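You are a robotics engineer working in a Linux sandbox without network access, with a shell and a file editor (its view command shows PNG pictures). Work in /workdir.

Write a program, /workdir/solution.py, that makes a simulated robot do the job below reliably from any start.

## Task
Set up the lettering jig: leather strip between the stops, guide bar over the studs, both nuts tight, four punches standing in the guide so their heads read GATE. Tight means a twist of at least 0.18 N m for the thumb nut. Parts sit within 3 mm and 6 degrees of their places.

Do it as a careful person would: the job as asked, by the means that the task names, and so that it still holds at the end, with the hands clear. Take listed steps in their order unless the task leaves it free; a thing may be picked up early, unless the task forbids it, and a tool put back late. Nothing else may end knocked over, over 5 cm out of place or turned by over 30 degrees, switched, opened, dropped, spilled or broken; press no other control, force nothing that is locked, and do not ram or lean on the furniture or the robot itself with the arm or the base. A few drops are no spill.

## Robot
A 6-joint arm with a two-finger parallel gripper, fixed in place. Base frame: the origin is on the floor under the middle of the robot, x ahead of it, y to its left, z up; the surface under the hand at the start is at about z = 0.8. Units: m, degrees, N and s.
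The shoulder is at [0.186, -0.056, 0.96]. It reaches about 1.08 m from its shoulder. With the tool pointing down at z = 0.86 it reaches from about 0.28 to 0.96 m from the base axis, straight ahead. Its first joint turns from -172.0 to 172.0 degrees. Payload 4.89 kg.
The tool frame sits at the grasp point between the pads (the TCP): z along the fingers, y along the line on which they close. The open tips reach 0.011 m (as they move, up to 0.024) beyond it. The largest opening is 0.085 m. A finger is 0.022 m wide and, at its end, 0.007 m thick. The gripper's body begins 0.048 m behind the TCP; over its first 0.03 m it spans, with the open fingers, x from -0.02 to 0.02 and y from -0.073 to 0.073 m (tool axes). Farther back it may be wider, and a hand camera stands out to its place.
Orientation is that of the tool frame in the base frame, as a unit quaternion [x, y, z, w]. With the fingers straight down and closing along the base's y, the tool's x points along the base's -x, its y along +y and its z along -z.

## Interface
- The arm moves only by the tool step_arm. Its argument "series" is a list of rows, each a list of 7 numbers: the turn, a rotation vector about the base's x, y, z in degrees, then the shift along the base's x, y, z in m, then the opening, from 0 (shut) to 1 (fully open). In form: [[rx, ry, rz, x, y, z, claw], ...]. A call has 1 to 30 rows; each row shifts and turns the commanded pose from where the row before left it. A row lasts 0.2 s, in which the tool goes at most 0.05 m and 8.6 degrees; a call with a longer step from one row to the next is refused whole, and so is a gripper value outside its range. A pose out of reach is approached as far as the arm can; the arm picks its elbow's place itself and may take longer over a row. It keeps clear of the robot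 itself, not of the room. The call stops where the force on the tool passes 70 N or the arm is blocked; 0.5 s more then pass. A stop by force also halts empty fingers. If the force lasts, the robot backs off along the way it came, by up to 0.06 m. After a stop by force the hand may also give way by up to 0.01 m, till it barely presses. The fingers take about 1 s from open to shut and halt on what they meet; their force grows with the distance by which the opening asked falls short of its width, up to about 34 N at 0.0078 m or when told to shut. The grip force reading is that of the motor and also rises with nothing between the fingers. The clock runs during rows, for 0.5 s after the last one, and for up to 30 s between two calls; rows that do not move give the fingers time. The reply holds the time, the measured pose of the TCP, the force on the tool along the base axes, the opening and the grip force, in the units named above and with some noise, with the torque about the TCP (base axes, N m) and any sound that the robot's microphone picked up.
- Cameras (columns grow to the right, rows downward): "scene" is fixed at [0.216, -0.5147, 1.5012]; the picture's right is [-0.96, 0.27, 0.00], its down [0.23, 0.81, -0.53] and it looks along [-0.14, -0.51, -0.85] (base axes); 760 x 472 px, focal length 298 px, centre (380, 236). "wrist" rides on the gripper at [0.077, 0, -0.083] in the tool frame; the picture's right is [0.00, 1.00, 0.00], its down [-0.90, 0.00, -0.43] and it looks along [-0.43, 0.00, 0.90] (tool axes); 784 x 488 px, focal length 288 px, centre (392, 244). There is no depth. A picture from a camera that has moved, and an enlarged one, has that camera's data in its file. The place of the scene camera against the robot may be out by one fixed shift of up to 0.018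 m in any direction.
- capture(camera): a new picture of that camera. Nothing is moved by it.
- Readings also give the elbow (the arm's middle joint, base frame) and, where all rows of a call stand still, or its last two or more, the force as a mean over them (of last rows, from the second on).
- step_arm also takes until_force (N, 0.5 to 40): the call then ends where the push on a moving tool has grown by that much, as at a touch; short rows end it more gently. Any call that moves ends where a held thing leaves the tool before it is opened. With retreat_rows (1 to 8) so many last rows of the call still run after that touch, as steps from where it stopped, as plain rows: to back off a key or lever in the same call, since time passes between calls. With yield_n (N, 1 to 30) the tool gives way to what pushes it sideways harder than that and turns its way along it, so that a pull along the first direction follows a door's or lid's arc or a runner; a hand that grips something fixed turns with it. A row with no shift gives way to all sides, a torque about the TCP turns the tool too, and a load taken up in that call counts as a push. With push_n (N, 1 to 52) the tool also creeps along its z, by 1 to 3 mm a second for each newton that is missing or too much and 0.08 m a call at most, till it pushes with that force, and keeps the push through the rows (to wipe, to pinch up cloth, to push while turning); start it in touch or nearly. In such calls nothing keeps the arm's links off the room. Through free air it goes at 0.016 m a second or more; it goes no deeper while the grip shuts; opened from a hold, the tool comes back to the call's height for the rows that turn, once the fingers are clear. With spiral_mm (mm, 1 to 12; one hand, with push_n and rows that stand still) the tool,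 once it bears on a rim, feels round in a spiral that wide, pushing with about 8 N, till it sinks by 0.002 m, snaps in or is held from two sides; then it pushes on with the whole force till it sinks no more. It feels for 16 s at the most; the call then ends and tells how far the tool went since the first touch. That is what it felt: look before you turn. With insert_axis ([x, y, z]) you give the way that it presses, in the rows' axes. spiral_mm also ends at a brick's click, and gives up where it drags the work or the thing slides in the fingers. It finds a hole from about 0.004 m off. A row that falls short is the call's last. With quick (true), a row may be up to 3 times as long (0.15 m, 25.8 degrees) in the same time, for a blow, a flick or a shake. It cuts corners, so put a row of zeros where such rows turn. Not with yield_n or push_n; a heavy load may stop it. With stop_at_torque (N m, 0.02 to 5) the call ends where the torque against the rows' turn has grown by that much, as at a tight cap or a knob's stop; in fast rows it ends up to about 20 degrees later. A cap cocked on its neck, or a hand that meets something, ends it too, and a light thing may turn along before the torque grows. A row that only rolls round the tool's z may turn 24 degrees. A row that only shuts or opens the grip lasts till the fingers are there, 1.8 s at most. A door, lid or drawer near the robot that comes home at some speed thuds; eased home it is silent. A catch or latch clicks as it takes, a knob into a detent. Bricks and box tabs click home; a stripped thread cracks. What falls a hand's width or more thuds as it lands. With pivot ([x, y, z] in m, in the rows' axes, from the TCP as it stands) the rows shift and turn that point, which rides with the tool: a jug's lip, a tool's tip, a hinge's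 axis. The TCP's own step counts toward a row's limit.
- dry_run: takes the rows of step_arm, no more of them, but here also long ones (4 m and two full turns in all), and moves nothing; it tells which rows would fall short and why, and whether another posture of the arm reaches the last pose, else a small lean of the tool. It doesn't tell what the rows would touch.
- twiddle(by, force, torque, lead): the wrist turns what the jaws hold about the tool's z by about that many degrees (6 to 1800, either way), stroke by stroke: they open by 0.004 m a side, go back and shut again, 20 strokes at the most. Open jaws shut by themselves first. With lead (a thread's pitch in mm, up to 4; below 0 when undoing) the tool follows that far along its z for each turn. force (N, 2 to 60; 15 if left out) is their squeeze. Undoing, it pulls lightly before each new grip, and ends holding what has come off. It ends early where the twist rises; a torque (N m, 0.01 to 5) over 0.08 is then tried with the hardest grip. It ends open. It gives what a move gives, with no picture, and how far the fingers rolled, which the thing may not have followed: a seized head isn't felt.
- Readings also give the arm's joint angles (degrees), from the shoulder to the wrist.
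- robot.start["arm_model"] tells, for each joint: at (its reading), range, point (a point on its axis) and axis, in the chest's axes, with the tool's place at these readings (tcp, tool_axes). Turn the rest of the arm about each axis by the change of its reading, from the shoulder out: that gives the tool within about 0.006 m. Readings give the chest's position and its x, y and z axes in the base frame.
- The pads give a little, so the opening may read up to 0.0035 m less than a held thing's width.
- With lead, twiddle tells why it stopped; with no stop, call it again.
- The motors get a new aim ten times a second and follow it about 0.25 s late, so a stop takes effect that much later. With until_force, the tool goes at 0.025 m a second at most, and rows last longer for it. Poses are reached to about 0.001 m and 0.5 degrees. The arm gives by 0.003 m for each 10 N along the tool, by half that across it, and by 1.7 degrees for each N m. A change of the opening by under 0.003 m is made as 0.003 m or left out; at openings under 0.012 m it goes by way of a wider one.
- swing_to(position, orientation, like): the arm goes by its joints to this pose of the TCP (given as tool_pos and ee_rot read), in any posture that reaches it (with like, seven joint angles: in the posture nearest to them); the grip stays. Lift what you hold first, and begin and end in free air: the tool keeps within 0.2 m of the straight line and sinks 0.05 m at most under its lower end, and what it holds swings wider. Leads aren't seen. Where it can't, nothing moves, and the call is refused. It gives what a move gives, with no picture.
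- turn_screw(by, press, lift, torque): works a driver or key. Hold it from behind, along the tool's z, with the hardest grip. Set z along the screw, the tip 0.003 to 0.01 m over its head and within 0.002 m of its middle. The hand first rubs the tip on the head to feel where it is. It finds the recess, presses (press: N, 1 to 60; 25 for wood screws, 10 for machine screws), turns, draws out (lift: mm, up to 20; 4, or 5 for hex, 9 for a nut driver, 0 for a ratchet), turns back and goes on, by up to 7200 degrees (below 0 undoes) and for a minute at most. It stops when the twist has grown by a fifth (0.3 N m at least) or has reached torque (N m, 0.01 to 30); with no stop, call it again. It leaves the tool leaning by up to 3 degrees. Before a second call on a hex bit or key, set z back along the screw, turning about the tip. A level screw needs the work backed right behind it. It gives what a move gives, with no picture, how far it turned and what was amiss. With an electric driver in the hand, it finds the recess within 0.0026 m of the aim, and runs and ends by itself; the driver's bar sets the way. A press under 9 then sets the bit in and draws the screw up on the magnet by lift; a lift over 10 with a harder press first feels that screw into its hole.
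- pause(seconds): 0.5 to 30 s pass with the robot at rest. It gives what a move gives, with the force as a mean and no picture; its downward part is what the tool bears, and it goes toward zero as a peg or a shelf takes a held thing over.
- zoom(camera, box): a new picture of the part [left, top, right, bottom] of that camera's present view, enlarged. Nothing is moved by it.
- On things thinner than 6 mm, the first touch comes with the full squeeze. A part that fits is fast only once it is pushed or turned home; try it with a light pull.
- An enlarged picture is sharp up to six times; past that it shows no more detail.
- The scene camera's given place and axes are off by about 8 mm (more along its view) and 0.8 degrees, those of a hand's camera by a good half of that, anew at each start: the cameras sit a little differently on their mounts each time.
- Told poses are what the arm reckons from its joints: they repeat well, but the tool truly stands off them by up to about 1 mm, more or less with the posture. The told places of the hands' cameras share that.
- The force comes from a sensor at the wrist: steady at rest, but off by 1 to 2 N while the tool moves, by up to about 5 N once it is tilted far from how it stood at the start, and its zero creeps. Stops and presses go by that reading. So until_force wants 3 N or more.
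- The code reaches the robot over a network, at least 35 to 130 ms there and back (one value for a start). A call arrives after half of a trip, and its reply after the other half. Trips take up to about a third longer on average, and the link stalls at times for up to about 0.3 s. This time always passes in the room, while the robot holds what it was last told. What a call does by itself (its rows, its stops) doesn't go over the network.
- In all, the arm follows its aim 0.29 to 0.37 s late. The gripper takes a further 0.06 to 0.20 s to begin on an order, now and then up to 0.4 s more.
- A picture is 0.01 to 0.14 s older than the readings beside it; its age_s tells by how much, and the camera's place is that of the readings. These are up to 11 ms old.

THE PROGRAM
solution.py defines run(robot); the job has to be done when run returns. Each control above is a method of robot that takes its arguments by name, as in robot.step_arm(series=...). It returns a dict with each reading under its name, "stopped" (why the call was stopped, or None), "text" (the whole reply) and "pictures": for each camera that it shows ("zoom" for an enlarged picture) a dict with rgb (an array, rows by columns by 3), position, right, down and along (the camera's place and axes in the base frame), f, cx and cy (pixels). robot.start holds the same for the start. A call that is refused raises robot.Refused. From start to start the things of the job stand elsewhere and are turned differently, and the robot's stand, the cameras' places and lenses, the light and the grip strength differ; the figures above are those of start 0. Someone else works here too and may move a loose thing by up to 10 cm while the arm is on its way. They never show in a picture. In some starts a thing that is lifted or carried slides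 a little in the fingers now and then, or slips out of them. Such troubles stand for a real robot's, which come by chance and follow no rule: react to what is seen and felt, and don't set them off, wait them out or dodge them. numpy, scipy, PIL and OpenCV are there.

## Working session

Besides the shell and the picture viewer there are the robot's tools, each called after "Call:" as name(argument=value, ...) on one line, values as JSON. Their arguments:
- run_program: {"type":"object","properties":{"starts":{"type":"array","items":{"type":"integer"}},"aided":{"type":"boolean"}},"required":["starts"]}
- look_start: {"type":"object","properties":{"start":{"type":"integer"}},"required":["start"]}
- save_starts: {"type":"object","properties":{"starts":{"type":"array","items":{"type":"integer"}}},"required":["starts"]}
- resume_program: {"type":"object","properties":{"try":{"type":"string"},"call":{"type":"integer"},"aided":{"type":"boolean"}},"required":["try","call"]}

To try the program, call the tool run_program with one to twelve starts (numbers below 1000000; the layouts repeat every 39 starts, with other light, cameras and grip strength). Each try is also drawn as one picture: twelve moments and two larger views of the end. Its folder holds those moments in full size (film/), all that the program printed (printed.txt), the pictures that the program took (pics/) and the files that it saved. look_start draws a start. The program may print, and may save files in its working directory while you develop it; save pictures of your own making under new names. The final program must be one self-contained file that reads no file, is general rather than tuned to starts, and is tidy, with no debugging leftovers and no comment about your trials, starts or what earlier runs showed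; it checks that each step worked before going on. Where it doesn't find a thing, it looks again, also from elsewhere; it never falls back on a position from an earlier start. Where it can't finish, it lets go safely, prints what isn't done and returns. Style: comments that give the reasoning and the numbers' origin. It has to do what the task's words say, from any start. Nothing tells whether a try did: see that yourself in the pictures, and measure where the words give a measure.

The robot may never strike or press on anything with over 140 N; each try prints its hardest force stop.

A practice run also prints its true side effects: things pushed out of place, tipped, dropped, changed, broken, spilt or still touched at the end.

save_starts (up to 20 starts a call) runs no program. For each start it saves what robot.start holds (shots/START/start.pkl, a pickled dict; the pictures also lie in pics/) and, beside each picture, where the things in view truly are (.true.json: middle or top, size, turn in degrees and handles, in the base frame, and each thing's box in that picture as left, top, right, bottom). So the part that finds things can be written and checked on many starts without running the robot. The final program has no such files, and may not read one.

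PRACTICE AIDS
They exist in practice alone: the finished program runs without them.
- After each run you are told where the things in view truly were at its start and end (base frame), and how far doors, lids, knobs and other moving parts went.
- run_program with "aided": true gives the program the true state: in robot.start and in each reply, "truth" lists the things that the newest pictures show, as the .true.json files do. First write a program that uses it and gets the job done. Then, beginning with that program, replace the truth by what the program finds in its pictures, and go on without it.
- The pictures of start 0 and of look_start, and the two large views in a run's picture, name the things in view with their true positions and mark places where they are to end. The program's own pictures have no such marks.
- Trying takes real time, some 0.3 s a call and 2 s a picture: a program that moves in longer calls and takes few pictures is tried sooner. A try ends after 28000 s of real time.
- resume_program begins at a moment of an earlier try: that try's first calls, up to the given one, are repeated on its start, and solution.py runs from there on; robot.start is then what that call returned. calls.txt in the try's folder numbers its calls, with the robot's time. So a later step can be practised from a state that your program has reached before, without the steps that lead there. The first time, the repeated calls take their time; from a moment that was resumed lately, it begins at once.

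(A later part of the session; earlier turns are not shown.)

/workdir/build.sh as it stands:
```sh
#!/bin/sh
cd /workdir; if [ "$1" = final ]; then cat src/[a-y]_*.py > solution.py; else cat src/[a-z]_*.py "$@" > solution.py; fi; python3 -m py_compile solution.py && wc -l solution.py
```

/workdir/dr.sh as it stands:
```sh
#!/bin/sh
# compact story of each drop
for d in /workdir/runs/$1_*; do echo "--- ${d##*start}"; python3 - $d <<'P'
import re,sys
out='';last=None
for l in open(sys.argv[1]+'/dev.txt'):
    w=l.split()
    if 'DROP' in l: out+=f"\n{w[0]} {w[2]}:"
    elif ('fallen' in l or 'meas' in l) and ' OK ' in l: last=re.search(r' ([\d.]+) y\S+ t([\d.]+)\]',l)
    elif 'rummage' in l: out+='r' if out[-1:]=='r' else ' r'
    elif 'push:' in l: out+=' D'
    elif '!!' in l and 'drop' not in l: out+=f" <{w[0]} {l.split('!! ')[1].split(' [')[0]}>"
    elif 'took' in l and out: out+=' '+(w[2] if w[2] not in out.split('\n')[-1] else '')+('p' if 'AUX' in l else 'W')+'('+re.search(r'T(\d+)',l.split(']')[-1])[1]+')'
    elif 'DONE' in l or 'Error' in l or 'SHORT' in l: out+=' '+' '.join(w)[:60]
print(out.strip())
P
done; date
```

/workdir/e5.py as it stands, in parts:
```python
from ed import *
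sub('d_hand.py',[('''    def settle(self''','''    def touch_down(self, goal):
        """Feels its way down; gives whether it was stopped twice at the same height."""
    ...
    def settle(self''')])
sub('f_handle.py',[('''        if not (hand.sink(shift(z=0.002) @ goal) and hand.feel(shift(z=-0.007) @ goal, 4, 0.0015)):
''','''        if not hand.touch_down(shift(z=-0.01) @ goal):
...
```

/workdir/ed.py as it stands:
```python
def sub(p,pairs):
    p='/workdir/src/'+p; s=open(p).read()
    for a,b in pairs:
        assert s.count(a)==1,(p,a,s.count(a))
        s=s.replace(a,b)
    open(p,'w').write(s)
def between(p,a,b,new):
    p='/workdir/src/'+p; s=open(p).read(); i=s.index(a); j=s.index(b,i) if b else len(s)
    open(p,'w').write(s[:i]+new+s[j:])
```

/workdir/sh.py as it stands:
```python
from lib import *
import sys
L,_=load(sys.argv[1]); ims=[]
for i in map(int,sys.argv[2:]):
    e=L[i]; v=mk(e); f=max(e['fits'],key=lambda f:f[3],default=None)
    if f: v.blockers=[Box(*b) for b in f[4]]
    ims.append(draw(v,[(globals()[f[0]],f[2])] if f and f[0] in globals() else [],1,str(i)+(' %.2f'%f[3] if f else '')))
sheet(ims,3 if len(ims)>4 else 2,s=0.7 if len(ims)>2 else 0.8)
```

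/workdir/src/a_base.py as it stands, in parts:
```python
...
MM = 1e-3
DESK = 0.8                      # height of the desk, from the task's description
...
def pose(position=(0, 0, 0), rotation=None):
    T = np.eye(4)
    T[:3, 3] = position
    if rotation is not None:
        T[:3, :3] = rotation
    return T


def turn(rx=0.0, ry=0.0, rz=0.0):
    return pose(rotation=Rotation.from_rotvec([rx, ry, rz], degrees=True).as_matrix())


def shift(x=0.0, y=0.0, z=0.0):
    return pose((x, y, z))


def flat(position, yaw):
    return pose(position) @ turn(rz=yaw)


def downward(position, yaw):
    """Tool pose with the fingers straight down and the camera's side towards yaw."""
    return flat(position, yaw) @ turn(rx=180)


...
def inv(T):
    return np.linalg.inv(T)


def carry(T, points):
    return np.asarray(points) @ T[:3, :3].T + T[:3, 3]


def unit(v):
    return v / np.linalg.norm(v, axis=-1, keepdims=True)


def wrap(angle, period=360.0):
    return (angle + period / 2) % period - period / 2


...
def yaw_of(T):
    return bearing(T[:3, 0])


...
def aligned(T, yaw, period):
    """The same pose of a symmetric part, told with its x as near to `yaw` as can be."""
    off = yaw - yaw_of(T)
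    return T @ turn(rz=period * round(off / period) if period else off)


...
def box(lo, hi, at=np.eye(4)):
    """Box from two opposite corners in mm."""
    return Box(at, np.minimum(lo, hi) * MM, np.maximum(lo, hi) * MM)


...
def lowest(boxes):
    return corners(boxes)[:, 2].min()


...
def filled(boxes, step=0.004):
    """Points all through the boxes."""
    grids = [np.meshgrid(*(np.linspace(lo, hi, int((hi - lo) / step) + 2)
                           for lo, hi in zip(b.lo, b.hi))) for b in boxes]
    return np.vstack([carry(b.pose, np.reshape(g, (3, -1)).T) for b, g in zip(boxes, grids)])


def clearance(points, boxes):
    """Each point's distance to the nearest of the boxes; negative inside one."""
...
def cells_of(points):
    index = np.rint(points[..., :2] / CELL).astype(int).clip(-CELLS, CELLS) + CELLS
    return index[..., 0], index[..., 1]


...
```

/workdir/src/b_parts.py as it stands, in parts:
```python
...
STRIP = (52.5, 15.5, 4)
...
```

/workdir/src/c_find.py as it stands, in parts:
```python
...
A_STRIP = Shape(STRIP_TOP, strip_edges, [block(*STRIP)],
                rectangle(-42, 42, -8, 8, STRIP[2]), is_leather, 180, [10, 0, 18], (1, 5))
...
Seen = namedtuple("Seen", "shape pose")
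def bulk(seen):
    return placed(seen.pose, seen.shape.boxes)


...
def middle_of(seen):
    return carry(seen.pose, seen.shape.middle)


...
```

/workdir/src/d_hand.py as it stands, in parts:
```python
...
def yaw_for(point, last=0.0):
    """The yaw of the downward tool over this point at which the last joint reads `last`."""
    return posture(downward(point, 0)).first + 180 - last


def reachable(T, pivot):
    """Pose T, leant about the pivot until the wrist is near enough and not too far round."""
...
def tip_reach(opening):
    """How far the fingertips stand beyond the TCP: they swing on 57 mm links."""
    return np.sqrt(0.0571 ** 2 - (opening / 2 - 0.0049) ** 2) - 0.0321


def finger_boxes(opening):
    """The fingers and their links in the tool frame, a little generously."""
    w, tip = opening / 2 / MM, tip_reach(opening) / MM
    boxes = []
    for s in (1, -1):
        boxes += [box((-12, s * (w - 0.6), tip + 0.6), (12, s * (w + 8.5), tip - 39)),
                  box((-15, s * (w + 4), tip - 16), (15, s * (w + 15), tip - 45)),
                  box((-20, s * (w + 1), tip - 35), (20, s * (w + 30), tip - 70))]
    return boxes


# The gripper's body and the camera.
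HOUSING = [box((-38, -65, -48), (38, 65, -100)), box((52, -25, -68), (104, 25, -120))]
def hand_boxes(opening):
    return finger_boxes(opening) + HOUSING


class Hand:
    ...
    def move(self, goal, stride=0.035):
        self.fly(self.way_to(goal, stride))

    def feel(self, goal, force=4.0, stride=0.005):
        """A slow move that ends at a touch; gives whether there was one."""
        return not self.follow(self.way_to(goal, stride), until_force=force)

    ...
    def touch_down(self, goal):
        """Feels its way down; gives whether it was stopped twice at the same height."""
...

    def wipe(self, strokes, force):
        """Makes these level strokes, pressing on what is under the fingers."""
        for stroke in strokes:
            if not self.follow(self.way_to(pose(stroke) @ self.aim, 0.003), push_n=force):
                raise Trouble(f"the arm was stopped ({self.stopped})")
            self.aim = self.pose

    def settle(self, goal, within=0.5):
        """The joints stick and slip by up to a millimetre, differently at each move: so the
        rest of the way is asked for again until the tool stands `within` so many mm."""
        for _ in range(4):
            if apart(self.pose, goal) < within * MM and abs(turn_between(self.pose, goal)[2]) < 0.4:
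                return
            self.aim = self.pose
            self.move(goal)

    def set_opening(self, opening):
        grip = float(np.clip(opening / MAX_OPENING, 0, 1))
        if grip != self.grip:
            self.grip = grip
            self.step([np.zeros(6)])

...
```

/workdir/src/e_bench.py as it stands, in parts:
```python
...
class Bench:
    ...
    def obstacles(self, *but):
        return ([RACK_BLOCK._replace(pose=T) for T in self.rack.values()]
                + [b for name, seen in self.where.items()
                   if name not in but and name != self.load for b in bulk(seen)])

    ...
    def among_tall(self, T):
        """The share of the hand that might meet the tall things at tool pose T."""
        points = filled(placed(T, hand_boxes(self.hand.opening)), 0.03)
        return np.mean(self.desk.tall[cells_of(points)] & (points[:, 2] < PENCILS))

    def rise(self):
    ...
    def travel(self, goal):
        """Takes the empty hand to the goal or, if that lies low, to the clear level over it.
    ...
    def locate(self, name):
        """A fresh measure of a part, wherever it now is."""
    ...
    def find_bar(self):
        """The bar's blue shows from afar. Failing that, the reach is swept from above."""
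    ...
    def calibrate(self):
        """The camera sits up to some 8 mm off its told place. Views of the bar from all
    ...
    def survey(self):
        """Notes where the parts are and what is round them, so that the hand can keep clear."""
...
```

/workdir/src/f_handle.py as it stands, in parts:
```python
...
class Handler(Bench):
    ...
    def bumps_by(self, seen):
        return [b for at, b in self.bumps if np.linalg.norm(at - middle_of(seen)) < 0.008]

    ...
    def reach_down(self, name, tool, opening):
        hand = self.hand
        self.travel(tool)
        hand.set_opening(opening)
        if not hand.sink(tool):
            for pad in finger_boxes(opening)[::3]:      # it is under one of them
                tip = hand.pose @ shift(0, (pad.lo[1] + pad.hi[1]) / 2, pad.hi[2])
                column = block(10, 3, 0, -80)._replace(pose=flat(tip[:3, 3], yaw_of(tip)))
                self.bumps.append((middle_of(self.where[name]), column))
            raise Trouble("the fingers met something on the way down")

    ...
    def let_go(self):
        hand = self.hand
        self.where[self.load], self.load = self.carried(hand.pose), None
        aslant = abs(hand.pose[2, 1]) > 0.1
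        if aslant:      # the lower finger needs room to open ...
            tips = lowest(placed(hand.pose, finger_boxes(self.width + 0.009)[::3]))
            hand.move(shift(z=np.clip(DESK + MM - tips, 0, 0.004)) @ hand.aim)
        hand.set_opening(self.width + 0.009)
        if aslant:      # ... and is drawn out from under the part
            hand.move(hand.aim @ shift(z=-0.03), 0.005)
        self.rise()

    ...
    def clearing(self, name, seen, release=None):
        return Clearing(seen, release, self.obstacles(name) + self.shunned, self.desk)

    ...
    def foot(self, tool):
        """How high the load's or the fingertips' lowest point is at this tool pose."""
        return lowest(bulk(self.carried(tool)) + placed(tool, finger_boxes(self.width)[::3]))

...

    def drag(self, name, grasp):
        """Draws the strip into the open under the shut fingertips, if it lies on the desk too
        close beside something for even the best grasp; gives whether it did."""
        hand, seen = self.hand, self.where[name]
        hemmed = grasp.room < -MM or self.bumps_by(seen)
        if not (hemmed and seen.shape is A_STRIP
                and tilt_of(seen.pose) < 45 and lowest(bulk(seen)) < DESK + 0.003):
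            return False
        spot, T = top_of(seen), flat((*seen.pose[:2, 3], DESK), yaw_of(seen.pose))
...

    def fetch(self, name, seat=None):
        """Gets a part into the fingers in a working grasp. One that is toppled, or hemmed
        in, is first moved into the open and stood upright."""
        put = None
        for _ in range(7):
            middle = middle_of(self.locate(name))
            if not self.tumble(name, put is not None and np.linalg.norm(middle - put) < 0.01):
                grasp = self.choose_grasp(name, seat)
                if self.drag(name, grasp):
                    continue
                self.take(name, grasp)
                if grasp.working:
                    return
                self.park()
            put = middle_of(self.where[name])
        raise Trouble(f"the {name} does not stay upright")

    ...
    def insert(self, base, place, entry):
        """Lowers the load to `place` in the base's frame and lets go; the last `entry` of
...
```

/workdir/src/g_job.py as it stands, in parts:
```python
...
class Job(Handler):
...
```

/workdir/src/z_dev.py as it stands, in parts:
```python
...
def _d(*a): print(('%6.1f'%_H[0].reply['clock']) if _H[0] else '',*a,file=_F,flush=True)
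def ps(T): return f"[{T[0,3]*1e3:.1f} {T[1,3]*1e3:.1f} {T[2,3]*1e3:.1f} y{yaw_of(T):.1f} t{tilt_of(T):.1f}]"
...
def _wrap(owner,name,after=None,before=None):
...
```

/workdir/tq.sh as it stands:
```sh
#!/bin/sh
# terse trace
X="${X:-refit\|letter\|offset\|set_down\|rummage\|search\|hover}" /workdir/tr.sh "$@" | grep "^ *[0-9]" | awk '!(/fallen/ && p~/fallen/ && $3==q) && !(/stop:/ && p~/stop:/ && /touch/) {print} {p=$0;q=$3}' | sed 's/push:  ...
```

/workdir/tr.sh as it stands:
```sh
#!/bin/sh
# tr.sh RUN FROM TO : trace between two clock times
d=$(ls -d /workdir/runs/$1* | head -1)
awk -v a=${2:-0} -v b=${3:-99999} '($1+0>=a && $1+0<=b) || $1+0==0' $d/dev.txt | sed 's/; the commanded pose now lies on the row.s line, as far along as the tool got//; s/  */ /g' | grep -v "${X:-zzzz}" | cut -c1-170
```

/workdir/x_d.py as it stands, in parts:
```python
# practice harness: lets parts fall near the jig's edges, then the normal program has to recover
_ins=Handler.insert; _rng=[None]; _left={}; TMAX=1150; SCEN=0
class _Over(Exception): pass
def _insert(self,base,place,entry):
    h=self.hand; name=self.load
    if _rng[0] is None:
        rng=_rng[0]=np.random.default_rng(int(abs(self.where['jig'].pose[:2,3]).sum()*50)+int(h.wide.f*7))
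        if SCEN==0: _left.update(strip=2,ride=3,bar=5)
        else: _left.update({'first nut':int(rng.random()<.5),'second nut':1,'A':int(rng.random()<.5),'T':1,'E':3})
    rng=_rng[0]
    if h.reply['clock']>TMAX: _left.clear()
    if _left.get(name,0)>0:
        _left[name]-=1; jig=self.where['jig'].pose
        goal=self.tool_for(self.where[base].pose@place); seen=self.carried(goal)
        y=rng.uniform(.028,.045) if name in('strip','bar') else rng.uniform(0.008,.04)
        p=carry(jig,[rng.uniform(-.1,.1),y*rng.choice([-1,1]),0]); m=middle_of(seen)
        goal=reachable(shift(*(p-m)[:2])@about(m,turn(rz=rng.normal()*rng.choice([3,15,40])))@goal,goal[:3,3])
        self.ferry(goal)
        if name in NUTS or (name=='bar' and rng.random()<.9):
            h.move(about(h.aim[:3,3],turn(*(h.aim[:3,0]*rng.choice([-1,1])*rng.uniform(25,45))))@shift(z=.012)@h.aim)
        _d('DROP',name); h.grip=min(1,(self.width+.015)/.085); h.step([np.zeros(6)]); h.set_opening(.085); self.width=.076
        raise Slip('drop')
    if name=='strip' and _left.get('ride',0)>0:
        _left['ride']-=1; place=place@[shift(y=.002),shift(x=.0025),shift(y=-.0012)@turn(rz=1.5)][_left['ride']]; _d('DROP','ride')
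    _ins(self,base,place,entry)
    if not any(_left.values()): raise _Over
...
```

```bash
cd /workdir && ./tq.sh 031_start12 1060 1125; echo; ./tq.sh 031_start44 975 1050; echo;  ./tq.sh 031_start56 690 750; echo; ./tq.sh 031_start57 680 950 | grep -v "JIG\|STRIP\|laid"
```

```text
1068.9 fallen [187, 188, 189] BAR OK [529.1 -396.9 799.3 y109.3 t1.3] s0.97 1068
1077.9 meas [190, 191] BAR OK [529.0 -396.6 800.5 y109.3 t0.6] s0.97 717 d0.3
1091.1 meas [195, 196] JIG OK [570.2 -359.5 799.8 y-67.2 t0.0] s0.91 626 d0.1
1095.2 meas [197, 198] STRIP OK [570.6 -360.5 815.1 y-67.2 t0.8] s0.97 299 d0.4
1103.5 laid True hi -0.0 [0]
1103.5 == lay_bar bar
1118.4 stop: r1: the held thing left the tool [529.0 -397.0 841.8 y109.2 t179.7] [0.7, -0.3, 1.0] w0.0
1118.4 !! a part slipped out of the fingers [529.0 -397.0 841.8 y109.2 t179.7]

 983.6 fallen [171, 172, 173] BAR OK [455.9 -608.2 799.7 y-4.0 t0.5] s0.97 1124
 994.2 meas [174, 175] BAR OK [455.7 -607.9 800.1 y-4.0 t0.3] s0.97 728 d0.4
1010.2 meas [179, 180] JIG OK [400.9 -657.6 799.8 y-4.0 t0.0] s0.92 632 d0.3
1014.7 meas [181, 182] STRIP OK [401.8 -657.8 814.8 y-3.0 t0.2] s0.94 300 d0.5
1022.1 laid True hi 0.2 []
1022.1 == lay_bar bar
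1038.1 took bar [ -0.2 0.4 -180. -12.7 0. -40.3] w29.1 [-68.52 -64.52 200.05] 30+12 l0 T0 AUX
1038.1 > park [455.7 -608.1 800.1 y-3.8 t0.3]
1040.2 held 185 [ -0.2 -0.5 179.9 -12.2 0. -40.2] [0.98] 0.98
1043.6 stop: r5: the held thing left the tool [409.7 -605.5 909.9 y156.3 t179.7] [-0.1, 0.5, 0.3] w0.0

 701.4 fallen [136, 137, 138] BAR OK [291.1 687.4 814.9 y54.6 t89.9] s0.87 956
 713.0 fallen [139, 140, 141] BAR OK [291.1 687.6 814.9 y-125.4 t89.6] s0.89 956
 727.8 meas [145, 146] JIG OK [320.2 648.1 800.3 y54.6 t0.0] s0.91 632 d0.1
 727.8 == set_aside bar
 738.3 took bar [ 89.6 -0. 0.1 -0.2 9. -28. ] w17.9 [ 61.49 6.89 188.76] 18+12 l0 T90 AUX
 738.3 > park [291.3 687.5 815.0 y-125.4 t89.7]
 740.2 held 147 [ 89.5 -0.1 0.4 -0.4 9.2 -27.6] [0.99] 0.99
 743.2 stop: r5: the held thing left the tool [277.2 678.7 901.6 y-134.3 t176.3] [-0.4, 0.5, -0.2] w0.0

 690.7 fallen [127, 128, 129] BAR OK [672.4 -421.3 800.4 y1.4 t0.8] s0.97 1124
 700.9 meas [130, 131] BAR OK [672.5 -421.6 799.8 y1.4 t0.6] s0.98 728 d0.3
 726.6 == lay_bar bar
 737.4 stop: r4: touch [632.4 -422.4 832.3 y-178.5 t179.8] [-0.3, -0.3, 0.5] w36.4
 738.6 !! the fingers met something on the way down [632.4 -422.4 832.3 y-178.5 t179.8]
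 750.6 meas [143, 144] BAR OK [672.5 -421.7 799.7 y1.4 t0.6] s0.98 728 d0.1
 763.6 == lay_bar bar
 773.5 stop: r4: touch [660.3 -421.9 832.6 y-178.9 t179.6] [-0.4, -0.1, 0.3] w36.7
 774.7 !! the fingers met something on the way down [660.3 -421.9 832.6 y-178.9 t179.6]
 786.5 meas [151, 152] BAR OK [672.3 -421.7 800.1 y1.4 t0.6] s0.98 728 d0.3
 799.5 == lay_bar bar
 809.9 stop: r11: touch [684.0 -420.9 835.6 y-178.3 t179.6] [-0.6, 0.0, 0.3] w37.2
 812.3 !! the fingers met something on the way down [684.2 -420.9 832.6 y-178.3 t179.8]
 824.2 meas [159, 160] BAR OK [672.3 -421.6 800.3 y1.4 t0.6] s0.98 728 d0.1
 837.2 == lay_bar bar
 849.6 stop: r11: touch [712.8 -420.7 838.2 y-179.0 t179.7] [-0.2, 0.4, 0.3] w36.7
 850.7 !! the fingers met something on the way down [712.7 -420.6 838.1 y-178.9 t179.7]
 862.6 meas [167, 168] BAR OK [672.3 -421.5 800.3 y1.4 t0.6] s0.98 728 d0.1
 875.8 == lay_bar bar
 889.7 stop: r4: touch [631.8 -421.9 834.7 y-178.6 t179.7] [-0.6, -0.3, -0.3] w42.0
 892.5 !! the fingers met something on the way down [632.7 -422.1 831.9 y-178.6 t179.7]
 906.2 meas [175, 176] BAR OK [672.3 -421.5 800.1 y1.4 t0.6] s0.98 728 d0.1
 919.4 == lay_bar bar
 935.0 took bar [ 0.1 -0.9 -180. 0.1 -0.1 -38.7] w30.0 [-44.93 -46.33 174.39] 30+12 l0 T1 AUX
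 935.0 > park [672.1 -421.3 800.1 y1.5 t0.5]
 936.9 held 181 [ 0.6 0.9 180. -0.4 0.3 -38.8] [0.98] 0.98
 944.7 stop: r30: the held thing left the tool [294.3 -468.9 864.3 y165.6 t179.3] [-0.2, -0.5, 0.0] w0.0
```

```bash
cd /workdir && python3 sh.py 031_start57 143 144; ./tr.sh 031_start57 726 775 | grep stop | cut -c1-120;  ./tr.sh 031_start57 875 936 | grep stop | cut -c1-120
```

```text
 737.4 stop: r4: touch [632.4 -422.4 832.3 y-178.5 t179.8] [-0.3, -0.3, 0.5] w36.4
 738.6 stop: r3: touch [632.4 -422.4 832.3 y-178.5 t179.8] [-0.4, -0.3, 0.6] w36.4
 773.5 stop: r4: touch [660.3 -421.9 832.6 y-178.9 t179.6] [-0.4, -0.1, 0.3] w36.7
 774.7 stop: r3: touch [660.3 -421.9 832.6 y-178.9 t179.6] [-0.3, 0.3, 0.4] w36.7
 889.7 stop: r4: touch [631.8 -421.9 834.7 y-178.6 t179.7] [-0.6, -0.3, -0.3] w42.0
 892.5 stop: r4: touch [632.7 -422.1 831.9 y-178.6 t179.7] [-0.6, 1.0, 0.1] w41.7
```

View /workdir/v/a.png

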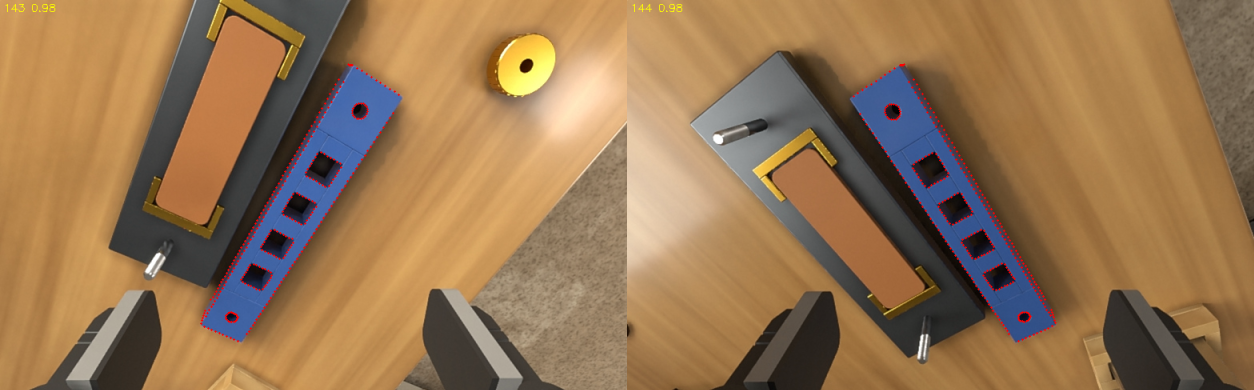

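```bash
cd /workdir && cat > x_f.py <<'E'

def _run(robot):
    job=Job(robot); job.find_bar(); job.calibrate(); job.survey(); h=job.hand
    J=job.locate('jig').pose; J=flat((*J[:2,3],DESK),yaw_of(J))
    s=1 if np.linalg.norm(carry(J,[0,.1,0])[:2])>np.linalg.norm(J[:2,3]) else -1
    for yaw,ds in ((0,(8,10,11,12,13,14,15,16,18)),(90,(10.5,12,13,14,15,16))):
        for d in ds:
            p=carry(J,[0,s*(32+d)*MM,tip_reach(0)]); y=yaw_for(p)+wrap(yaw_of(J)+yaw-yaw_for(p),180); T=downward(p,y)
            if d==ds[0]: job.travel(T); h.set_opening(0)
            h.move(shift(z=.022)@T,.01); h.settle(h.aim,.3); h.touch_down(shift(z=-.003)@T)
            q=carry(inv(J),h.pose[:3,3])/MM; print(yaw,d,'gap %.1f tip %.1f'%(abs(q[1])-32,q[2]-tip_reach(0)/MM))
            h.move(shift(z=.022)@T,.01)
    job.rise()
E
./build.sh x_f.py
```

```text
2363 solution.py
```

Call:
run_program(starts=[57], aided=true)

```text
start 57: the program ran to its end; ended at 201 s after 129 calls; force stops 0; side effects: none; picture: runs/032_start57/film.png
truly, at the start (base frame, m): lettering jig middle [0.645, -0.482, 0.826], turned -176.0 degrees; leather strip middle [0.44, -0.387, 0.812], turned -103.0 degrees; guide bar middle [0.674, -0.387, 0.809], turned -8.0 degrees; letter punch middle [0.817, -0.38, 0.835], turned 172.0 degrees; letter punch middle [0.824, -0.332, 0.835], turned 172.0 degrees; letter punch middle [0.865, -0.386, 0.835], turned 172.0 degrees; letter punch middle [0.871, -0.339, 0.835], turned 172.0 degrees; thumb nut middle [0.54, -0.366, 0.808], turned 11.0 degrees; thumb nut middle [0.421, -0.545, 0.808], turned 166.0 degrees; wooden rest middle [0.44, -0.387, 0.805], turned -103.0 degrees; badge blank middle [0.414, -0.633, 0.803], turned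 -176.0 degrees; badge blank middle [0.345, -0.637, 0.803], turned -176.0 degrees; badge blank middle [0.275, -0.642, 0.803], turned -176.0 degrees; leather key fob middle [0.501, -0.727, 0.802], turned -176.0 degrees; booklet middle [0.156, -0.67, 0.802], turned -176.0 degrees
truly, at the end (base frame, m): lettering jig middle [0.645, -0.482, 0.826], turned -176.0 degrees; leather strip middle [0.44, -0.387, 0.812], turned -103.0 degrees; guide bar middle [0.674, -0.387, 0.809], turned -8.0 degrees; letter punch middle [0.817, -0.38, 0.835], turned 172.0 degrees; letter punch middle [0.824, -0.332, 0.835], turned 172.0 degrees; letter punch middle [0.865, -0.386, 0.835], turned 172.0 degrees; letter punch middle [0.871, -0.339, 0.835], turned 172.0 degrees; thumb nut middle [0.54, -0.366, 0.808], turned 11.0 degrees; thumb nut middle [0.421, -0.545, 0.808], turned 166.0 degrees; pencil middle [0.76, -0.71, 0.895], turned 4.0 degrees; leather key fob middle [0.621, -0.719, 0.802], turned -176.0 degrees; pencil stand middle [0.76, -0.71, 0.825], turned -176.0 degrees; leather key fob middle [0.561, -0.723, 0.802], turned -176.0 degrees; pencil middle [0.805, -0.707, 0.895], turned 4.0 degrees; leather key fob middle [0.501, -0.727, 0.802], turned -176.0 degrees; wooden rest middle [0.44, -0.387, 0.805], turned -103.0 degrees
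0 8 gap 8.0 tip 8.8
0 10 gap 10.0 tip 8.4
0 11 gap 12.0 tip 5.1
0 12 gap 12.4 tip -0.5
0 13 gap 13.2 tip -0.3
0 14 gap 13.7 tip -0.4
0 15 gap 15.1 tip -0.5
0 16 gap 16.1 tip -0.4
0 18 gap 18.5 tip -0.4
90 10.5 gap 10.4 tip 14.5
90 12 gap 12.3 tip -0.5
90 13 gap 12.6 tip -0.4
90 14 gap 14.6 tip -0.4
90 15 gap 15.2 tip -0.3
90 16 gap 15.7 tip -0.4
```

```bash
cd /workdir && cat > /tmp/e.py <<'E'
import sys; sys.path.insert(0,'/workdir')
from ed import *
between('d_hand.py',"def finger_boxes","# The gripper's body",'''# A finger and its links, from the tip back and a little generously (mm): half the width, from
# and to how far outside the pad's face, from and to how far behind the tip.
FINGER = ((12, -0.6, 8.5, -0.6, 39), (12, 4, 12.5, 5.5, 16), (15, 4, 15, 16, 45),
          (20, 1, 30, 35, 70))


def finger_boxes(opening, pieces=FINGER):
    """The fingers in the tool frame."""
    w, tip = opening / 2 / MM, tip_reach(opening) / MM
    return [box((-half, s * (w + inner), tip - front), (half, s * (w + outer), tip - back))
            for half, inner, outer, front, back in pieces for s in (1, -1)]


def pad_boxes(opening):
    return finger_boxes(opening, FINGER[:1])


''')
between('d_hand.py',"    def wipe","    def settle","")
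sub('f_handle.py',[("finger_boxes(opening)[::3]:      #","pad_boxes(opening):      #"),
("finger_boxes(self.width + 0.009)[::3]","pad_boxes(self.width + 0.009)"),
("finger_boxes(self.width)[::3]","pad_boxes(self.width)"),
("if self.drag(name, grasp):","if self.push_out(name, grasp):")])
between('f_handle.py',"    def drag","    def fetch",'''    def push_out(self, name, grasp):
        """Pushes the strip by one end towards the open, if it lies so close beside something,
        or so leans on it, that no finger fits there; gives whether it did. Pushed aslant, the
        end swings away from the thing, and a leaning strip sinks flat as it slides."""
        hand, seen = self.hand, self.where[name]
        hemmed = grasp.room < -MM or self.bumps_by(seen)
        if not (hemmed and seen.shape is A_STRIP and lowest(bulk(seen)) < DESK + 0.003):
            return False
        room, near = self.clearing(name, seen).room, self.obstacles(name) + self.bumps_by(seen)
        fingers, body = filled(hand_boxes(0), 0.008), filled(A_STRIP.boxes, 0.008)
        pushes = []
        for end, side, aside in itertools.product((0, 180), (-1, 0, 1), (-0.006, 0, 0.006)):
            T = flat((*middle_of(seen)[:2], DESK), yaw_of(seen.pose) + end)
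            spot = carry(T, [-STRIP[0] * MM - 0.02, aside, MM])
            yaw = yaw_of(aligned(T @ turn(rz=90), yaw_for(spot), 180))
            tool = reachable(downward(spot, yaw) @ shift(z=-tip_reach(0)), spot)
            way = [T @ shift(x, side * y) @ inv(T) @ tool
                   for x, y in ((0, 0), (0.015, 0), (0.07, 0.035))]
            after = T @ shift(0.055, side * 0.017) @ turn(rz=-20 * side)
            passed = np.vstack([carry(after, body)] + [carry(step, fingers) for step in way])
            cells = cells_of(carry(after, body))
            merit = (room[cells].clip(0, 0.04).mean() + 2 * min(room[cells_of(spot)], 0.016)
                     + self.desk.depth[cells].clip(0, 0.09).mean()
                     + 10 * min(clearance(passed, near).min(), 0.003) - self.among_tall(tool)
                     + 0.1 * side * T[:3, 1] @ seen.pose[:3, 2])        # away from what it leans on
            pushes.append((merit, way, after))
        _, way, after = max(pushes, key=lambda push: push[0])
        self.fresh -= {name, "jig"}
        self.reach_down(name, way[0], 0)
        if any(hand.feel(step, 7) for step in way[1:]):
            hand.move(pose(0.003 * unit((way[0] - hand.aim)[:3, 3])) @ hand.aim)
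        else:
            self.where[name] = Seen(A_STRIP, after)
        self.rise()
        return True

''')
s=open('/workdir/x_d.py').read()
s=s.replace("_left.update(strip=2,ride=3,bar=5)","_left.update(strip=7)").replace("TMAX=1150","TMAX=750")
open('/workdir/x_d.py','w').write(s)
open('/workdir/src/z_dev.py','a').write("_wrap(Handler,'push_out',lambda r,s,n,g:r and _d('  push: out',ps(s.where[n].pose)))\n")
E
python3 /tmp/e.py && python3 t44.py 2>&1 | tail -2; ./build.sh x_d.py
```

```text
  took [392.0 -503.9 823.5 yaw 165.00 tilt 180.00] True
24 strip 5.9s
2390 solution.py
```

Call:
run_program(starts=[29,12,56,24,54,10], aided=true)

```text
start 29: the program ran to its end; ended at 901 s after 500 calls; force stops 0; side effects: none; picture: runs/033_start29/film.png
truly, at the start (base frame, m): lettering jig middle [0.386, -0.705, 0.826], turned 165.0 degrees; leather strip middle [0.2, -0.596, 0.812], turned -139.0 degrees; guide bar middle [0.417, -0.561, 0.809], turned 152.0 degrees; letter punch middle [0.57, -0.726, 0.835], turned 158.0 degrees; letter punch middle [0.588, -0.681, 0.835], turned 158.0 degrees; letter punch middle [0.615, -0.744, 0.835], turned 158.0 degrees; letter punch middle [0.633, -0.7, 0.835], turned 158.0 degrees; thumb nut middle [0.281, -0.798, 0.808], turned 6.0 degrees; thumb nut middle [0.186, -0.801, 0.808], turned 20.0 degrees; badge blank middle [-0.016, -0.738, 0.803], turned 165.0 degrees; wooden rest middle [0.2, -0.596, 0.805], turned -139.0 degrees; badge blank middle [0.051, -0.756, 0.803], turned 165.0 degrees; booklet middle [-0.137, -0.726, 0.802], turned 165.0 degrees; badge blank middle [0.119, -0.774, 0.803], turned 165.0 degrees; booklet middle [-0.258, -0.694, 0.802], turned 165.0 degrees
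truly, at the end (base frame, m): lettering jig middle [0.386, -0.705, 0.826], turned 165.0 degrees; leather strip middle [0.386, -0.705, 0.817], turned -15.0 degrees; guide bar middle [0.417, -0.561, 0.809], turned 152.0 degrees; letter punch middle [0.57, -0.726, 0.835], turned 158.0 degrees; letter punch middle [0.588, -0.681, 0.835], turned 158.0 degrees; letter punch middle [0.615, -0.744, 0.835], turned 158.0 degrees; letter punch middle [0.633, -0.7, 0.835], turned 158.0 degrees; thumb nut middle [0.281, -0.798, 0.808], turned 6.0 degrees; punch rack middle [0.602, -0.713, 0.81], turned 158.0 degrees; wooden rest middle [0.2, -0.596, 0.805], turned -139.0 degrees; pencil middle [0.379, -0.946, 0.895], turned -15.0 degrees; pencil middle [0.422, -0.957, 0.895], turned -15.0 degrees; leather key fob middle [0.287, -0.922, 0.802], turned 165.0 degrees; pencil stand middle [0.422, -0.957, 0.825], turned 165.0 degrees; leather key fob middle [0.229, -0.906, 0.802], turned 165.0 degrees; pencil middle [0.466, -0.969, 0.895], turned -15.0 degrees
trouble: drop
trouble: drop
trouble: drop
trouble: drop
trouble: a part slipped out of the fingers
trouble: the fingers closed to 0 mm
trouble: drop
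trouble: drop
trouble: the fingers closed to 0 mm

start 12: the program ran to its end; ended at 790 s after 436 calls; force stops 0; side effects: none; picture: runs/033_start12/film.png
truly, at the start (base frame, m): lettering jig middle [0.57, -0.359, 0.826], turned -67.0 degrees; leather strip middle [0.337, -0.341, 0.812], turned -112.0 degrees; guide bar middle [0.475, -0.218, 0.809], turned -156.0 degrees; letter punch middle [0.677, -0.281, 0.835], turned -163.0 degrees; letter punch middle [0.663, -0.235, 0.835], turned -163.0 degrees; letter punch middle [0.723, -0.267, 0.835], turned -163.0 degrees; letter punch middle [0.709, -0.221, 0.835], turned -163.0 degrees; thumb nut middle [0.46, -0.313, 0.808], turned 19.0 degrees; thumb nut middle [0.324, -0.448, 0.808], turned 34.0 degrees; wooden rest middle [0.337, -0.341, 0.805], turned -112.0 degrees; badge blank middle [0.337, -0.54, 0.803], turned -168.0 degrees; pencil middle [0.646, -0.576, 0.895], turned 12.0 degrees; leather key fob middle [0.494, -0.608, 0.802], turned -168.0 degrees; pencil middle [0.69, -0.567, 0.895], turned 12.0 degrees; leather key fob middle [0.436, -0.621, 0.802], turned -168.0 degrees; badge blank middle [0.268, -0.554, 0.803], turned -168.0 degrees
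truly, at the end (base frame, m): lettering jig middle [0.57, -0.359, 0.826], turned -67.0 degrees; leather strip middle [0.569, -0.358, 0.819], turned 113.0 degrees; guide bar middle [0.475, -0.218, 0.809], turned -156.0 degrees; letter punch middle [0.677, -0.281, 0.835], turned -163.0 degrees; letter punch middle [0.663, -0.235, 0.835], turned -163.0 degrees; letter punch middle [0.723, -0.267, 0.835], turned -163.0 degrees; letter punch middle [0.709, -0.221, 0.835], turned -163.0 degrees; thumb nut middle [0.453, -0.319, 0.808], turned -9.0 degrees; thumb nut middle [0.324, -0.448, 0.808], turned 34.0 degrees; punch rack middle [0.693, -0.251, 0.81], turned -163.0 degrees; pencil middle [0.69, -0.567, 0.895], turned 12.0 degrees; wooden rest middle [0.337, -0.341, 0.805], turned -112.0 degrees; pencil stand middle [0.69, -0.567, 0.825], turned -168.0 degrees; leather key fob middle [0.553, -0.596, 0.802], turned -168.0 degrees; pencil middle [0.734, -0.558, 0.895], turned 12.0 degrees; leather key fob middle [0.494, -0.608, 0.802], turned -168.0 degrees
truly, parts that move: laminator power switch slides from 0 (shut) to 14 (open) mm: 0 at the start, 0 to 0 on the way, 0 at the end
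trouble: drop
trouble: drop
trouble: drop
trouble: drop
trouble: the fingers met something on the way down
trouble: the fingers closed to 0 mm
trouble: drop
trouble: drop

start 56: the program ran to its end; ended at 725 s after 419 calls; force stops 0; side effects: none; picture: runs/033_start56/film.png
truly, at the start (base frame, m): lettering jig middle [0.321, 0.648, 0.826], turned -126.0 degrees; leather strip middle [0.235, 0.392, 0.812], turned -11.0 degrees; guide bar middle [0.171, 0.601, 0.809], turned -77.0 degrees; letter punch middle [0.187, 0.769, 0.835], turned -80.0 degrees; letter punch middle [0.14, 0.761, 0.835], turned -80.0 degrees; letter punch middle [0.179, 0.817, 0.835], turned -80.0 degrees; letter punch middle [0.132, 0.808, 0.835], turned -80.0 degrees; thumb nut middle [0.404, 0.513, 0.808], turned 101.0 degrees; thumb nut middle [0.413, 0.416, 0.808], turned -74.0 degrees; wooden rest middle [0.235, 0.392, 0.805], turned -11.0 degrees; punch rack middle [0.16, 0.789, 0.81], turned -80.0 degrees; pencil middle [0.525, 0.731, 0.895], turned 104.0 degrees; badge blank middle [0.497, 0.42, 0.803], turned -76.0 degrees
truly, at the end (base frame, m): lettering jig middle [0.321, 0.648, 0.826], turned -125.0 degrees; leather strip middle [0.321, 0.648, 0.817], turned -125.0 degrees; guide bar middle [0.171, 0.601, 0.809], turned -77.0 degrees; letter punch middle [0.187, 0.769, 0.835], turned -80.0 degrees; letter punch middle [0.14, 0.761, 0.835], turned -80.0 degrees; letter punch middle [0.179, 0.817, 0.835], turned -80.0 degrees; letter punch middle [0.132, 0.808, 0.835], turned -80.0 degrees; thumb nut middle [0.404, 0.513, 0.808], turned 101.0 degrees; thumb nut middle [0.413, 0.416, 0.808], turned -74.0 degrees; pencil middle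 [0.525, 0.731, 0.895], turned 104.0 degrees; punch rack middle [0.16, 0.789, 0.81], turned -80.0 degrees; pencil stand middle [0.514, 0.774, 0.825], turned -76.0 degrees; leather key fob middle [0.547, 0.638, 0.802], turned -76.0 degrees; leather key fob middle [0.561, 0.58, 0.802], turned -76.0 degrees; wooden rest middle [0.235, 0.392, 0.805], turned -11.0 degrees; leather key fob middle [0.575, 0.522, 0.802], turned -76.0 degrees
trouble: a part slipped out of the fingers
trouble: drop
trouble: drop
trouble: drop
trouble: drop
trouble: drop
trouble: drop
trouble: the fingers met something on the way down

start 24: the program ran to its end; ended at 1143 s after 581 calls; force stops 1, the hardest at 70 N; side effects: none; picture: runs/033_start24/film.png
truly, at the start (base frame, m): lettering jig middle [0.349, -0.601, 0.826], turned 168.0 degrees; leather strip middle [0.256, -0.465, 0.812], turned -78.0 degrees; guide bar middle [0.417, -0.489, 0.809], turned 137.0 degrees; letter punch middle [0.536, -0.538, 0.835], turned 153.0 degrees; letter punch middle [0.558, -0.495, 0.835], turned 153.0 degrees; letter punch middle [0.579, -0.56, 0.835], turned 153.0 degrees; letter punch middle [0.601, -0.517, 0.835], turned 153.0 degrees; thumb nut middle [0.208, -0.559, 0.808], turned 5.0 degrees; thumb nut middle [0.153, -0.491, 0.808], turned 88.0 degrees; badge blank middle [-0.031, -0.659, 0.803], turned 169.0 degrees; badge blank middle [0.038, -0.672, 0.803], turned 169.0 degrees; booklet middle [-0.152, -0.657, 0.802], turned 169.0 degrees; badge blank middle [0.107, -0.685, 0.803], turned 169.0 degrees; wooden rest middle [0.256, -0.465, 0.805], turned -78.0 degrees; leather key fob middle [0.167, -0.798, 0.802], turned 169.0 degrees; leather key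 fob middle [0.226, -0.809, 0.802], turned 169.0 degrees
truly, at the end (base frame, m): lettering jig middle [0.35, -0.602, 0.826], turned 167.0 degrees; leather strip middle [0.35, -0.602, 0.817], turned -13.0 degrees; guide bar middle [0.42, -0.484, 0.809], turned 143.0 degrees; letter punch middle [0.601, -0.517, 0.835], turned 153.0 degrees; thumb nut middle [0.208, -0.559, 0.808], turned 5.0 degrees; thumb nut middle [0.153, -0.491, 0.808], turned 88.0 degrees; wooden rest middle [0.256, -0.465, 0.805], turned -78.0 degrees; pencil middle [0.378, -0.838, 0.895], turned -11.0 degrees; leather key fob middle [0.285, -0.82, 0.802], turned 169.0 degrees; punch rack middle [0.569, -0.527, 0.81], turned 153.0 degrees; leather key fob middle [0.226, -0.809, 0.802], turned 169.0 degrees; pencil middle [0.423, -0.846, 0.895], turned -11.0 degrees; badge blank middle [0.107, -0.685, 0.803], turned 169.0 degrees; pencil stand middle [0.423, -0.846, 0.825], turned 169.0 degrees; leather key fob middle [0.167, -0.798, 0.802], turned 169.0 degrees; pencil middle [0.467, -0.854, 0.895], turned -11.0 degrees
trouble: drop
trouble: drop
trouble: drop
trouble: drop
trouble: the fingers closed to 0 mm
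trouble: drop
trouble: a part slipped out of the fingers
trouble: a part slipped out of the fingers
trouble: the fingers met something on the way down
trouble: drop
trouble: the fingers met something on the way down
trouble: the fingers closed to 0 mm
trouble: the fingers closed to 0 mm
trouble: a part slipped out of the fingers
trouble: a part slipped out of the fingers
trouble: a part slipped out of the fingers
trouble: a part slipped out of the fingers
trouble: a part slipped out of the fingers
trouble: the fingers met something on the way down

start 54: the program ran to its end; ended at 738 s after 403 calls; force stops 0; side effects: none; picture: runs/033_start54/film.png
truly, at the start (base frame, m): lettering jig middle [0.529, -0.53, 0.826], turned 177.0 degrees; leather strip middle [0.308, -0.464, 0.812], turned 5.0 degrees; guide bar middle [0.607, -0.4, 0.809], turned 156.0 degrees; letter punch middle [0.688, -0.58, 0.835], turned -179.0 degrees; letter punch middle [0.687, -0.532, 0.835], turned -179.0 degrees; letter punch middle [0.736, -0.579, 0.835], turned -179.0 degrees; letter punch middle [0.735, -0.531, 0.835], turned -179.0 degrees; thumb nut middle [0.355, -0.538, 0.808], turned 12.0 degrees; thumb nut middle [0.428, -0.644, 0.808], turned -8.0 degrees; badge blank middle [0.213, -0.651, 0.803], turned 177.0 degrees; badge blank middle [0.143, -0.648, 0.803], turned 177.0 degrees; badge blank middle [0.283, -0.654, 0.803], turned 177.0 degrees; wooden rest middle [0.305, -0.445, 0.805], turned -80.0 degrees; booklet middle [0.022, -0.662, 0.802], turned 177.0 degrees; leather key fob middle [0.358, -0.758, 0.802], turned 177.0 degrees; leather key fob middle [0.418, -0.76, 0.802], turned 177.0 degrees
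truly, at the end (base frame, m): lettering jig middle [0.529, -0.53, 0.826], turned 177.0 degrees; leather strip middle [0.529, -0.53, 0.817], turned -3.0 degrees; guide bar middle [0.607, -0.4, 0.809], turned 156.0 degrees; letter punch middle [0.688, -0.58, 0.835], turned -179.0 degrees; letter punch middle [0.687, -0.532, 0.835], turned -179.0 degrees; letter punch middle [0.736, -0.579, 0.835], turned -179.0 degrees; letter punch middle [0.735, -0.531, 0.835], turned -179.0 degrees; thumb nut middle [0.355, -0.538, 0.808], turned 12.0 degrees; thumb nut middle [0.428, -0.644, 0.808], turned -8.0 degrees; punch rack middle [0.712, -0.555, 0.81], turned -179.0 degrees; pencil middle [0.573, -0.767, 0.895], turned -3.0 degrees; pencil middle [0.618, -0.769, 0.895], turned -3.0 degrees; leather key fob middle [0.478, -0.763, 0.802], turned 177.0 degrees; wooden rest middle [0.305, -0.445, 0.805], turned -80.0 degrees; pencil stand middle [0.618, -0.769, 0.825], turned 177.0 degrees; leather key fob middle [0.418, -0.76, 0.802], turned 177.0 degrees
trouble: drop
trouble: drop
trouble: drop
trouble: the fingers met something on the way down
trouble: drop
trouble: the fingers met something on the way down
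trouble: drop
trouble: drop
trouble: drop

start 10: the program ran to its end; ended at 853 s after 490 calls; force stops 1, the hardest at 70 N; side effects: fob rest was pushed out of place; picture: runs/033_start10/film.png
truly, at the start (base frame, m): lettering jig middle [0.485, 0.488, 0.826], turned -96.0 degrees; leather strip middle [0.367, 0.358, 0.81], turned 170.0 degrees; guide bar middle [0.385, 0.527, 0.809], turned -98.0 degrees; letter punch middle [0.501, 0.643, 0.835], turned -104.0 degrees; letter punch middle [0.455, 0.654, 0.835], turned -104.0 degrees; letter punch middle [0.513, 0.689, 0.835], turned -104.0 degrees; letter punch middle [0.466, 0.701, 0.835], turned -104.0 degrees; thumb nut middle [0.503, 0.342, 0.808], turned 77.0 degrees; thumb nut middle [0.578, 0.397, 0.808], turned 7.0 degrees; wooden rest middle [0.365, 0.334, 0.805], turned -6.0 degrees; badge blank middle [0.596, 0.236, 0.803], turned -96.0 degrees; badge blank middle [0.59, 0.166, 0.803], turned -96.0 degrees; badge blank middle [0.583, 0.097, 0.803], turned -96.0 degrees; booklet middle [0.591, -0.025, 0.802], turned -96.0 degrees
truly, at the end (base frame, m): lettering jig middle [0.486, 0.488, 0.826], turned -95.0 degrees; leather strip middle [0.487, 0.488, 0.817], turned -95.0 degrees; guide bar middle [0.384, 0.527, 0.809], turned -98.0 degrees; letter punch middle [0.501, 0.643, 0.835], turned -104.0 degrees; letter punch middle [0.455, 0.654, 0.835], turned -104.0 degrees; letter punch middle [0.513, 0.689, 0.835], turned -104.0 degrees; letter punch middle [0.466, 0.701, 0.835], turned -104.0 degrees; thumb nut middle [0.503, 0.342, 0.808], turned 77.0 degrees; thumb nut middle [0.578, 0.397, 0.808], turned 7.0 degrees; punch rack middle [0.484,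 0.672, 0.81], turned -104.0 degrees; pencil middle [0.724, 0.52, 0.895], turned 84.0 degrees; wooden rest middle [0.392, 0.262, 0.805], turned -21.0 degrees; leather key fob middle [0.715, 0.425, 0.802], turned -96.0 degrees; pencil middle [0.729, 0.565, 0.895], turned 84.0 degrees; leather key fob middle [0.709, 0.366, 0.802], turned -96.0 degrees; pencil stand middle [0.729, 0.565, 0.825], turned -96.0 degrees
truly, parts that move: laminator power switch slides from 0 (shut) to 14 (open) mm: 0 at the start, 0 to 0 on the way, 0 at the end
trouble: the fingers met something on the way down
trouble: the fingers met something on the way down
trouble: drop
trouble: the strip is nowhere to be seen
trouble: the strip is nowhere to be seen
trouble: the fingers met something on the way down
trouble: drop
trouble: the fingers closed to 0 mm
trouble: the fingers closed to 0 mm
trouble: the fingers closed to 0 mm
```

```bash
cd /workdir && sed -i "s/^done; date/done | sed 's,the fingers met something on the way down,met,g; s,a part slipped out of the fingers,slip,g; s,the fingers closed,closed,g'; date/" dr.sh; ./dr.sh 033; ./tq.sh 033_start10 30 260 | grep -v "JIG\|BAR\|laid\|==" | cut -c1-110
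```

```text
--- 10
<53.5 met> r <107.6 met> D stripW(0)
170.2 strip: rrrrrrrr <311.2 the strip is nowhere to be seen> rrrrrrrr <441.9 the strip is nowhere to be seen> r p(46) r <568.6 met> D W(0)
628.6 strip: r D <725.0 closed to 0 mm> <757.0 closed to 0 mm> <787.2 closed to 0 mm> D W(0) 853.1 == DONE test
--- 12
59.9 strip: r p(1) W(0)
157.7 strip: r D r p(1) W(0)
316.8 strip: r W(0)
370.8 strip: r D r D <517.0 met> D <567.9 closed to 0 mm> W(0)
595.2 strip: r W(0)
646.2 strip: r D p(0) W(0) 790.0 == DONE test
--- 24
65.2 strip: r D r D W(0)
222.1 strip: r W(0)
279.5 strip: r W(0)
335.6 strip: r <428.3 closed to 0 mm> D D D W(0)
564.3 strip: r <623.9 slip> <625.2 slip> <649.4 met> D W(0)
710.4 strip: r <771.7 met> D D <877.4 closed to 0 mm> <910.4 closed to 0 mm> <942.4 slip> <943.5 slip> <975.0 slip> <976.3 slip> <1008.8 slip> <1041.2 met> D r W(0) 1142.8 == DONE test
--- 29
64.7 strip: r D W(0)
151.0 strip: r D r p(1) W(0)
311.0 strip: r p(22) W(0)
406.1 strip: r <456.3 slip> r <511.7 closed to 0 mm> r D W(0)
589.6 strip: r D D W(0)
704.8 strip: r D D <825.6 closed to 0 mm> p(0) W(0) 901.1 == DONE test
--- 54
65.4 strip: r D W(0)
159.2 strip: r W(0)
212.1 strip: r <262.0 met> D W(0)
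326.4 strip: r <375.8 met> D D W(0)
462.3 strip: r D W(0)
542.5 strip: r p(0) W(0)
645.8 strip: r D W(0) 738.2 == DONE test
--- 56
<85.7 slip> r stripW(0)
141.6 strip: r D D W(0)
263.4 strip: r W(20)
317.0 strip: r p(35) r W(0)
481.1 strip: r W(17)
534.5 strip: r W(0)
586.7 strip: r D <665.3 met> D W(0) 724.5 == DONE test
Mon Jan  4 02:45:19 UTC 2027
 45.3 meas [19, 20] STRIP OK [366.7 356.2 808.7 y169.5 t26.0] s0.88 300 d1.5
 52.5 stop: r13: touch [366.3 357.3 832.1 y169.4 t179.8] [0.2, -0.2, 0.8] w41.6
 53.5 !! the fingers met something on the way down [366.4 357.0 832.1 y169.4 t179.8]
 70.6 fallen [23, 24, 25] STRIP NO [367.6 356.4 807.9 y171.1 t16.5] s0.31 450
 78.4 fallen [26, 27, 28] STRIP OK [368.8 365.4 805.7 y-5.6 t21.7] s0.89 450
 89.3 fallen [29, 30, 31] STRIP OK [369.1 365.5 805.3 y-5.6 t21.2] s0.83 450
 106.6 stop: r13: touch [368.2 367.4 831.9 y174.7 t179.6] [0.0, 0.2, 1.9] w42.8
 107.6 !! the fingers met something on the way down [368.4 367.1 831.9 y174.5 t179.8]
 124.5 fallen [37, 38, 39] STRIP OK [369.6 365.5 805.6 y-5.6 t21.1] s0.82 450
 146.2 push
 153.5 meas [40, 41] STRIP OK [426.6 363.2 799.8 y-5.6 t1.4] s0.88 300 d3.1
 165.1 took strip [ 0. 0. -180. -12.2 -0. -23.5] w31.3 [ 30.5 36.03 412.56] 31+12 l0 T0 
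 170.2 DROP strip
 173.2 !! drop [466.0 562.0 893.7 y-89.8 t180.0]
 190.4 meas [46] STRIP NO [452.8 578.5 809.6 y83.5 t1.0] s0.62 124 d1.0
 190.4 meas [47] STRIP NO [746.7 507.5 801.5 y176.1 t2.8] s0.64 145 d1.2
 190.4 meas [48] STRIP NO [704.6 428.5 818.8 y174.4 t0.5] s0.42 150 d3.5
 190.4 meas [49] STRIP NO [828.1 355.5 818.4 y84.1 t0.3] s0.38 150 d1.3
 195.7 meas [51] STRIP NO [452.5 579.2 808.9 y80.8 t0.3] s0.53 111 d1.8
 195.7 meas [52] STRIP NO [691.5 422.4 820.1 y174.5 t0.8] s0.41 150 d0.3
 201.3 meas [54] STRIP NO [844.3 672.9 817.7 y36.4 t0.7] s0.37 150 d12.6
 201.3 meas [55] STRIP NO [833.8 614.4 818.5 y35.4 t2.1] s0.31 150 d1.1
 201.3 meas [56] STRIP NO [454.9 584.8 800.2 y84.5 t0.2] s0.46 97 d0.8
 201.3 meas [57] STRIP NO [705.8 416.8 818.1 y174.7 t0.7] s0.45 150 d2.1
 201.3 meas [58] STRIP NO [510.5 690.2 809.0 y76.3 t1.2] s0.80 71 d1.0
 201.3 meas [59] STRIP NO [804.4 643.5 819.2 y36.3 t1.3] s0.47 150 d0.7
 207.9 meas [61] STRIP OK [452.6 578.0 811.8 y79.9 t1.7] s0.86 150 d0.8
 215.8 meas [62, 63] STRIP NO [451.2 577.3 815.3 y81.0 t31.7] s0.61 300 d1.6
 218.7 meas [65] STRIP NO [851.4 352.7 811.3 y84.3 t0.2] s0.58 150 d2.2
 218.7 meas [66] STRIP NO [447.4 579.1 809.8 y80.6 t0.6] s0.53 136 d3.1
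 218.7 meas [67] STRIP NO [505.5 636.0 798.8 y82.9 t0.2] s0.32 63 d1.0
 218.7 meas [68] STRIP NO [509.7 726.2 819.0 y173.9 t0.6] s0.40 112 d2.8
 218.7 meas [69] STRIP NO [511.9 673.0 817.7 y76.1 t0.1] s0.35 146 d1.6
 231.9 fallen [70, 71, 72] STRIP OK [454.1 577.1 811.8 y-99.2 t46.9] s0.79 450
 242.9 fallen [73, 74, 75] STRIP NO [453.9 577.4 812.1 y-99.0 t46.5] s0.71 450
```

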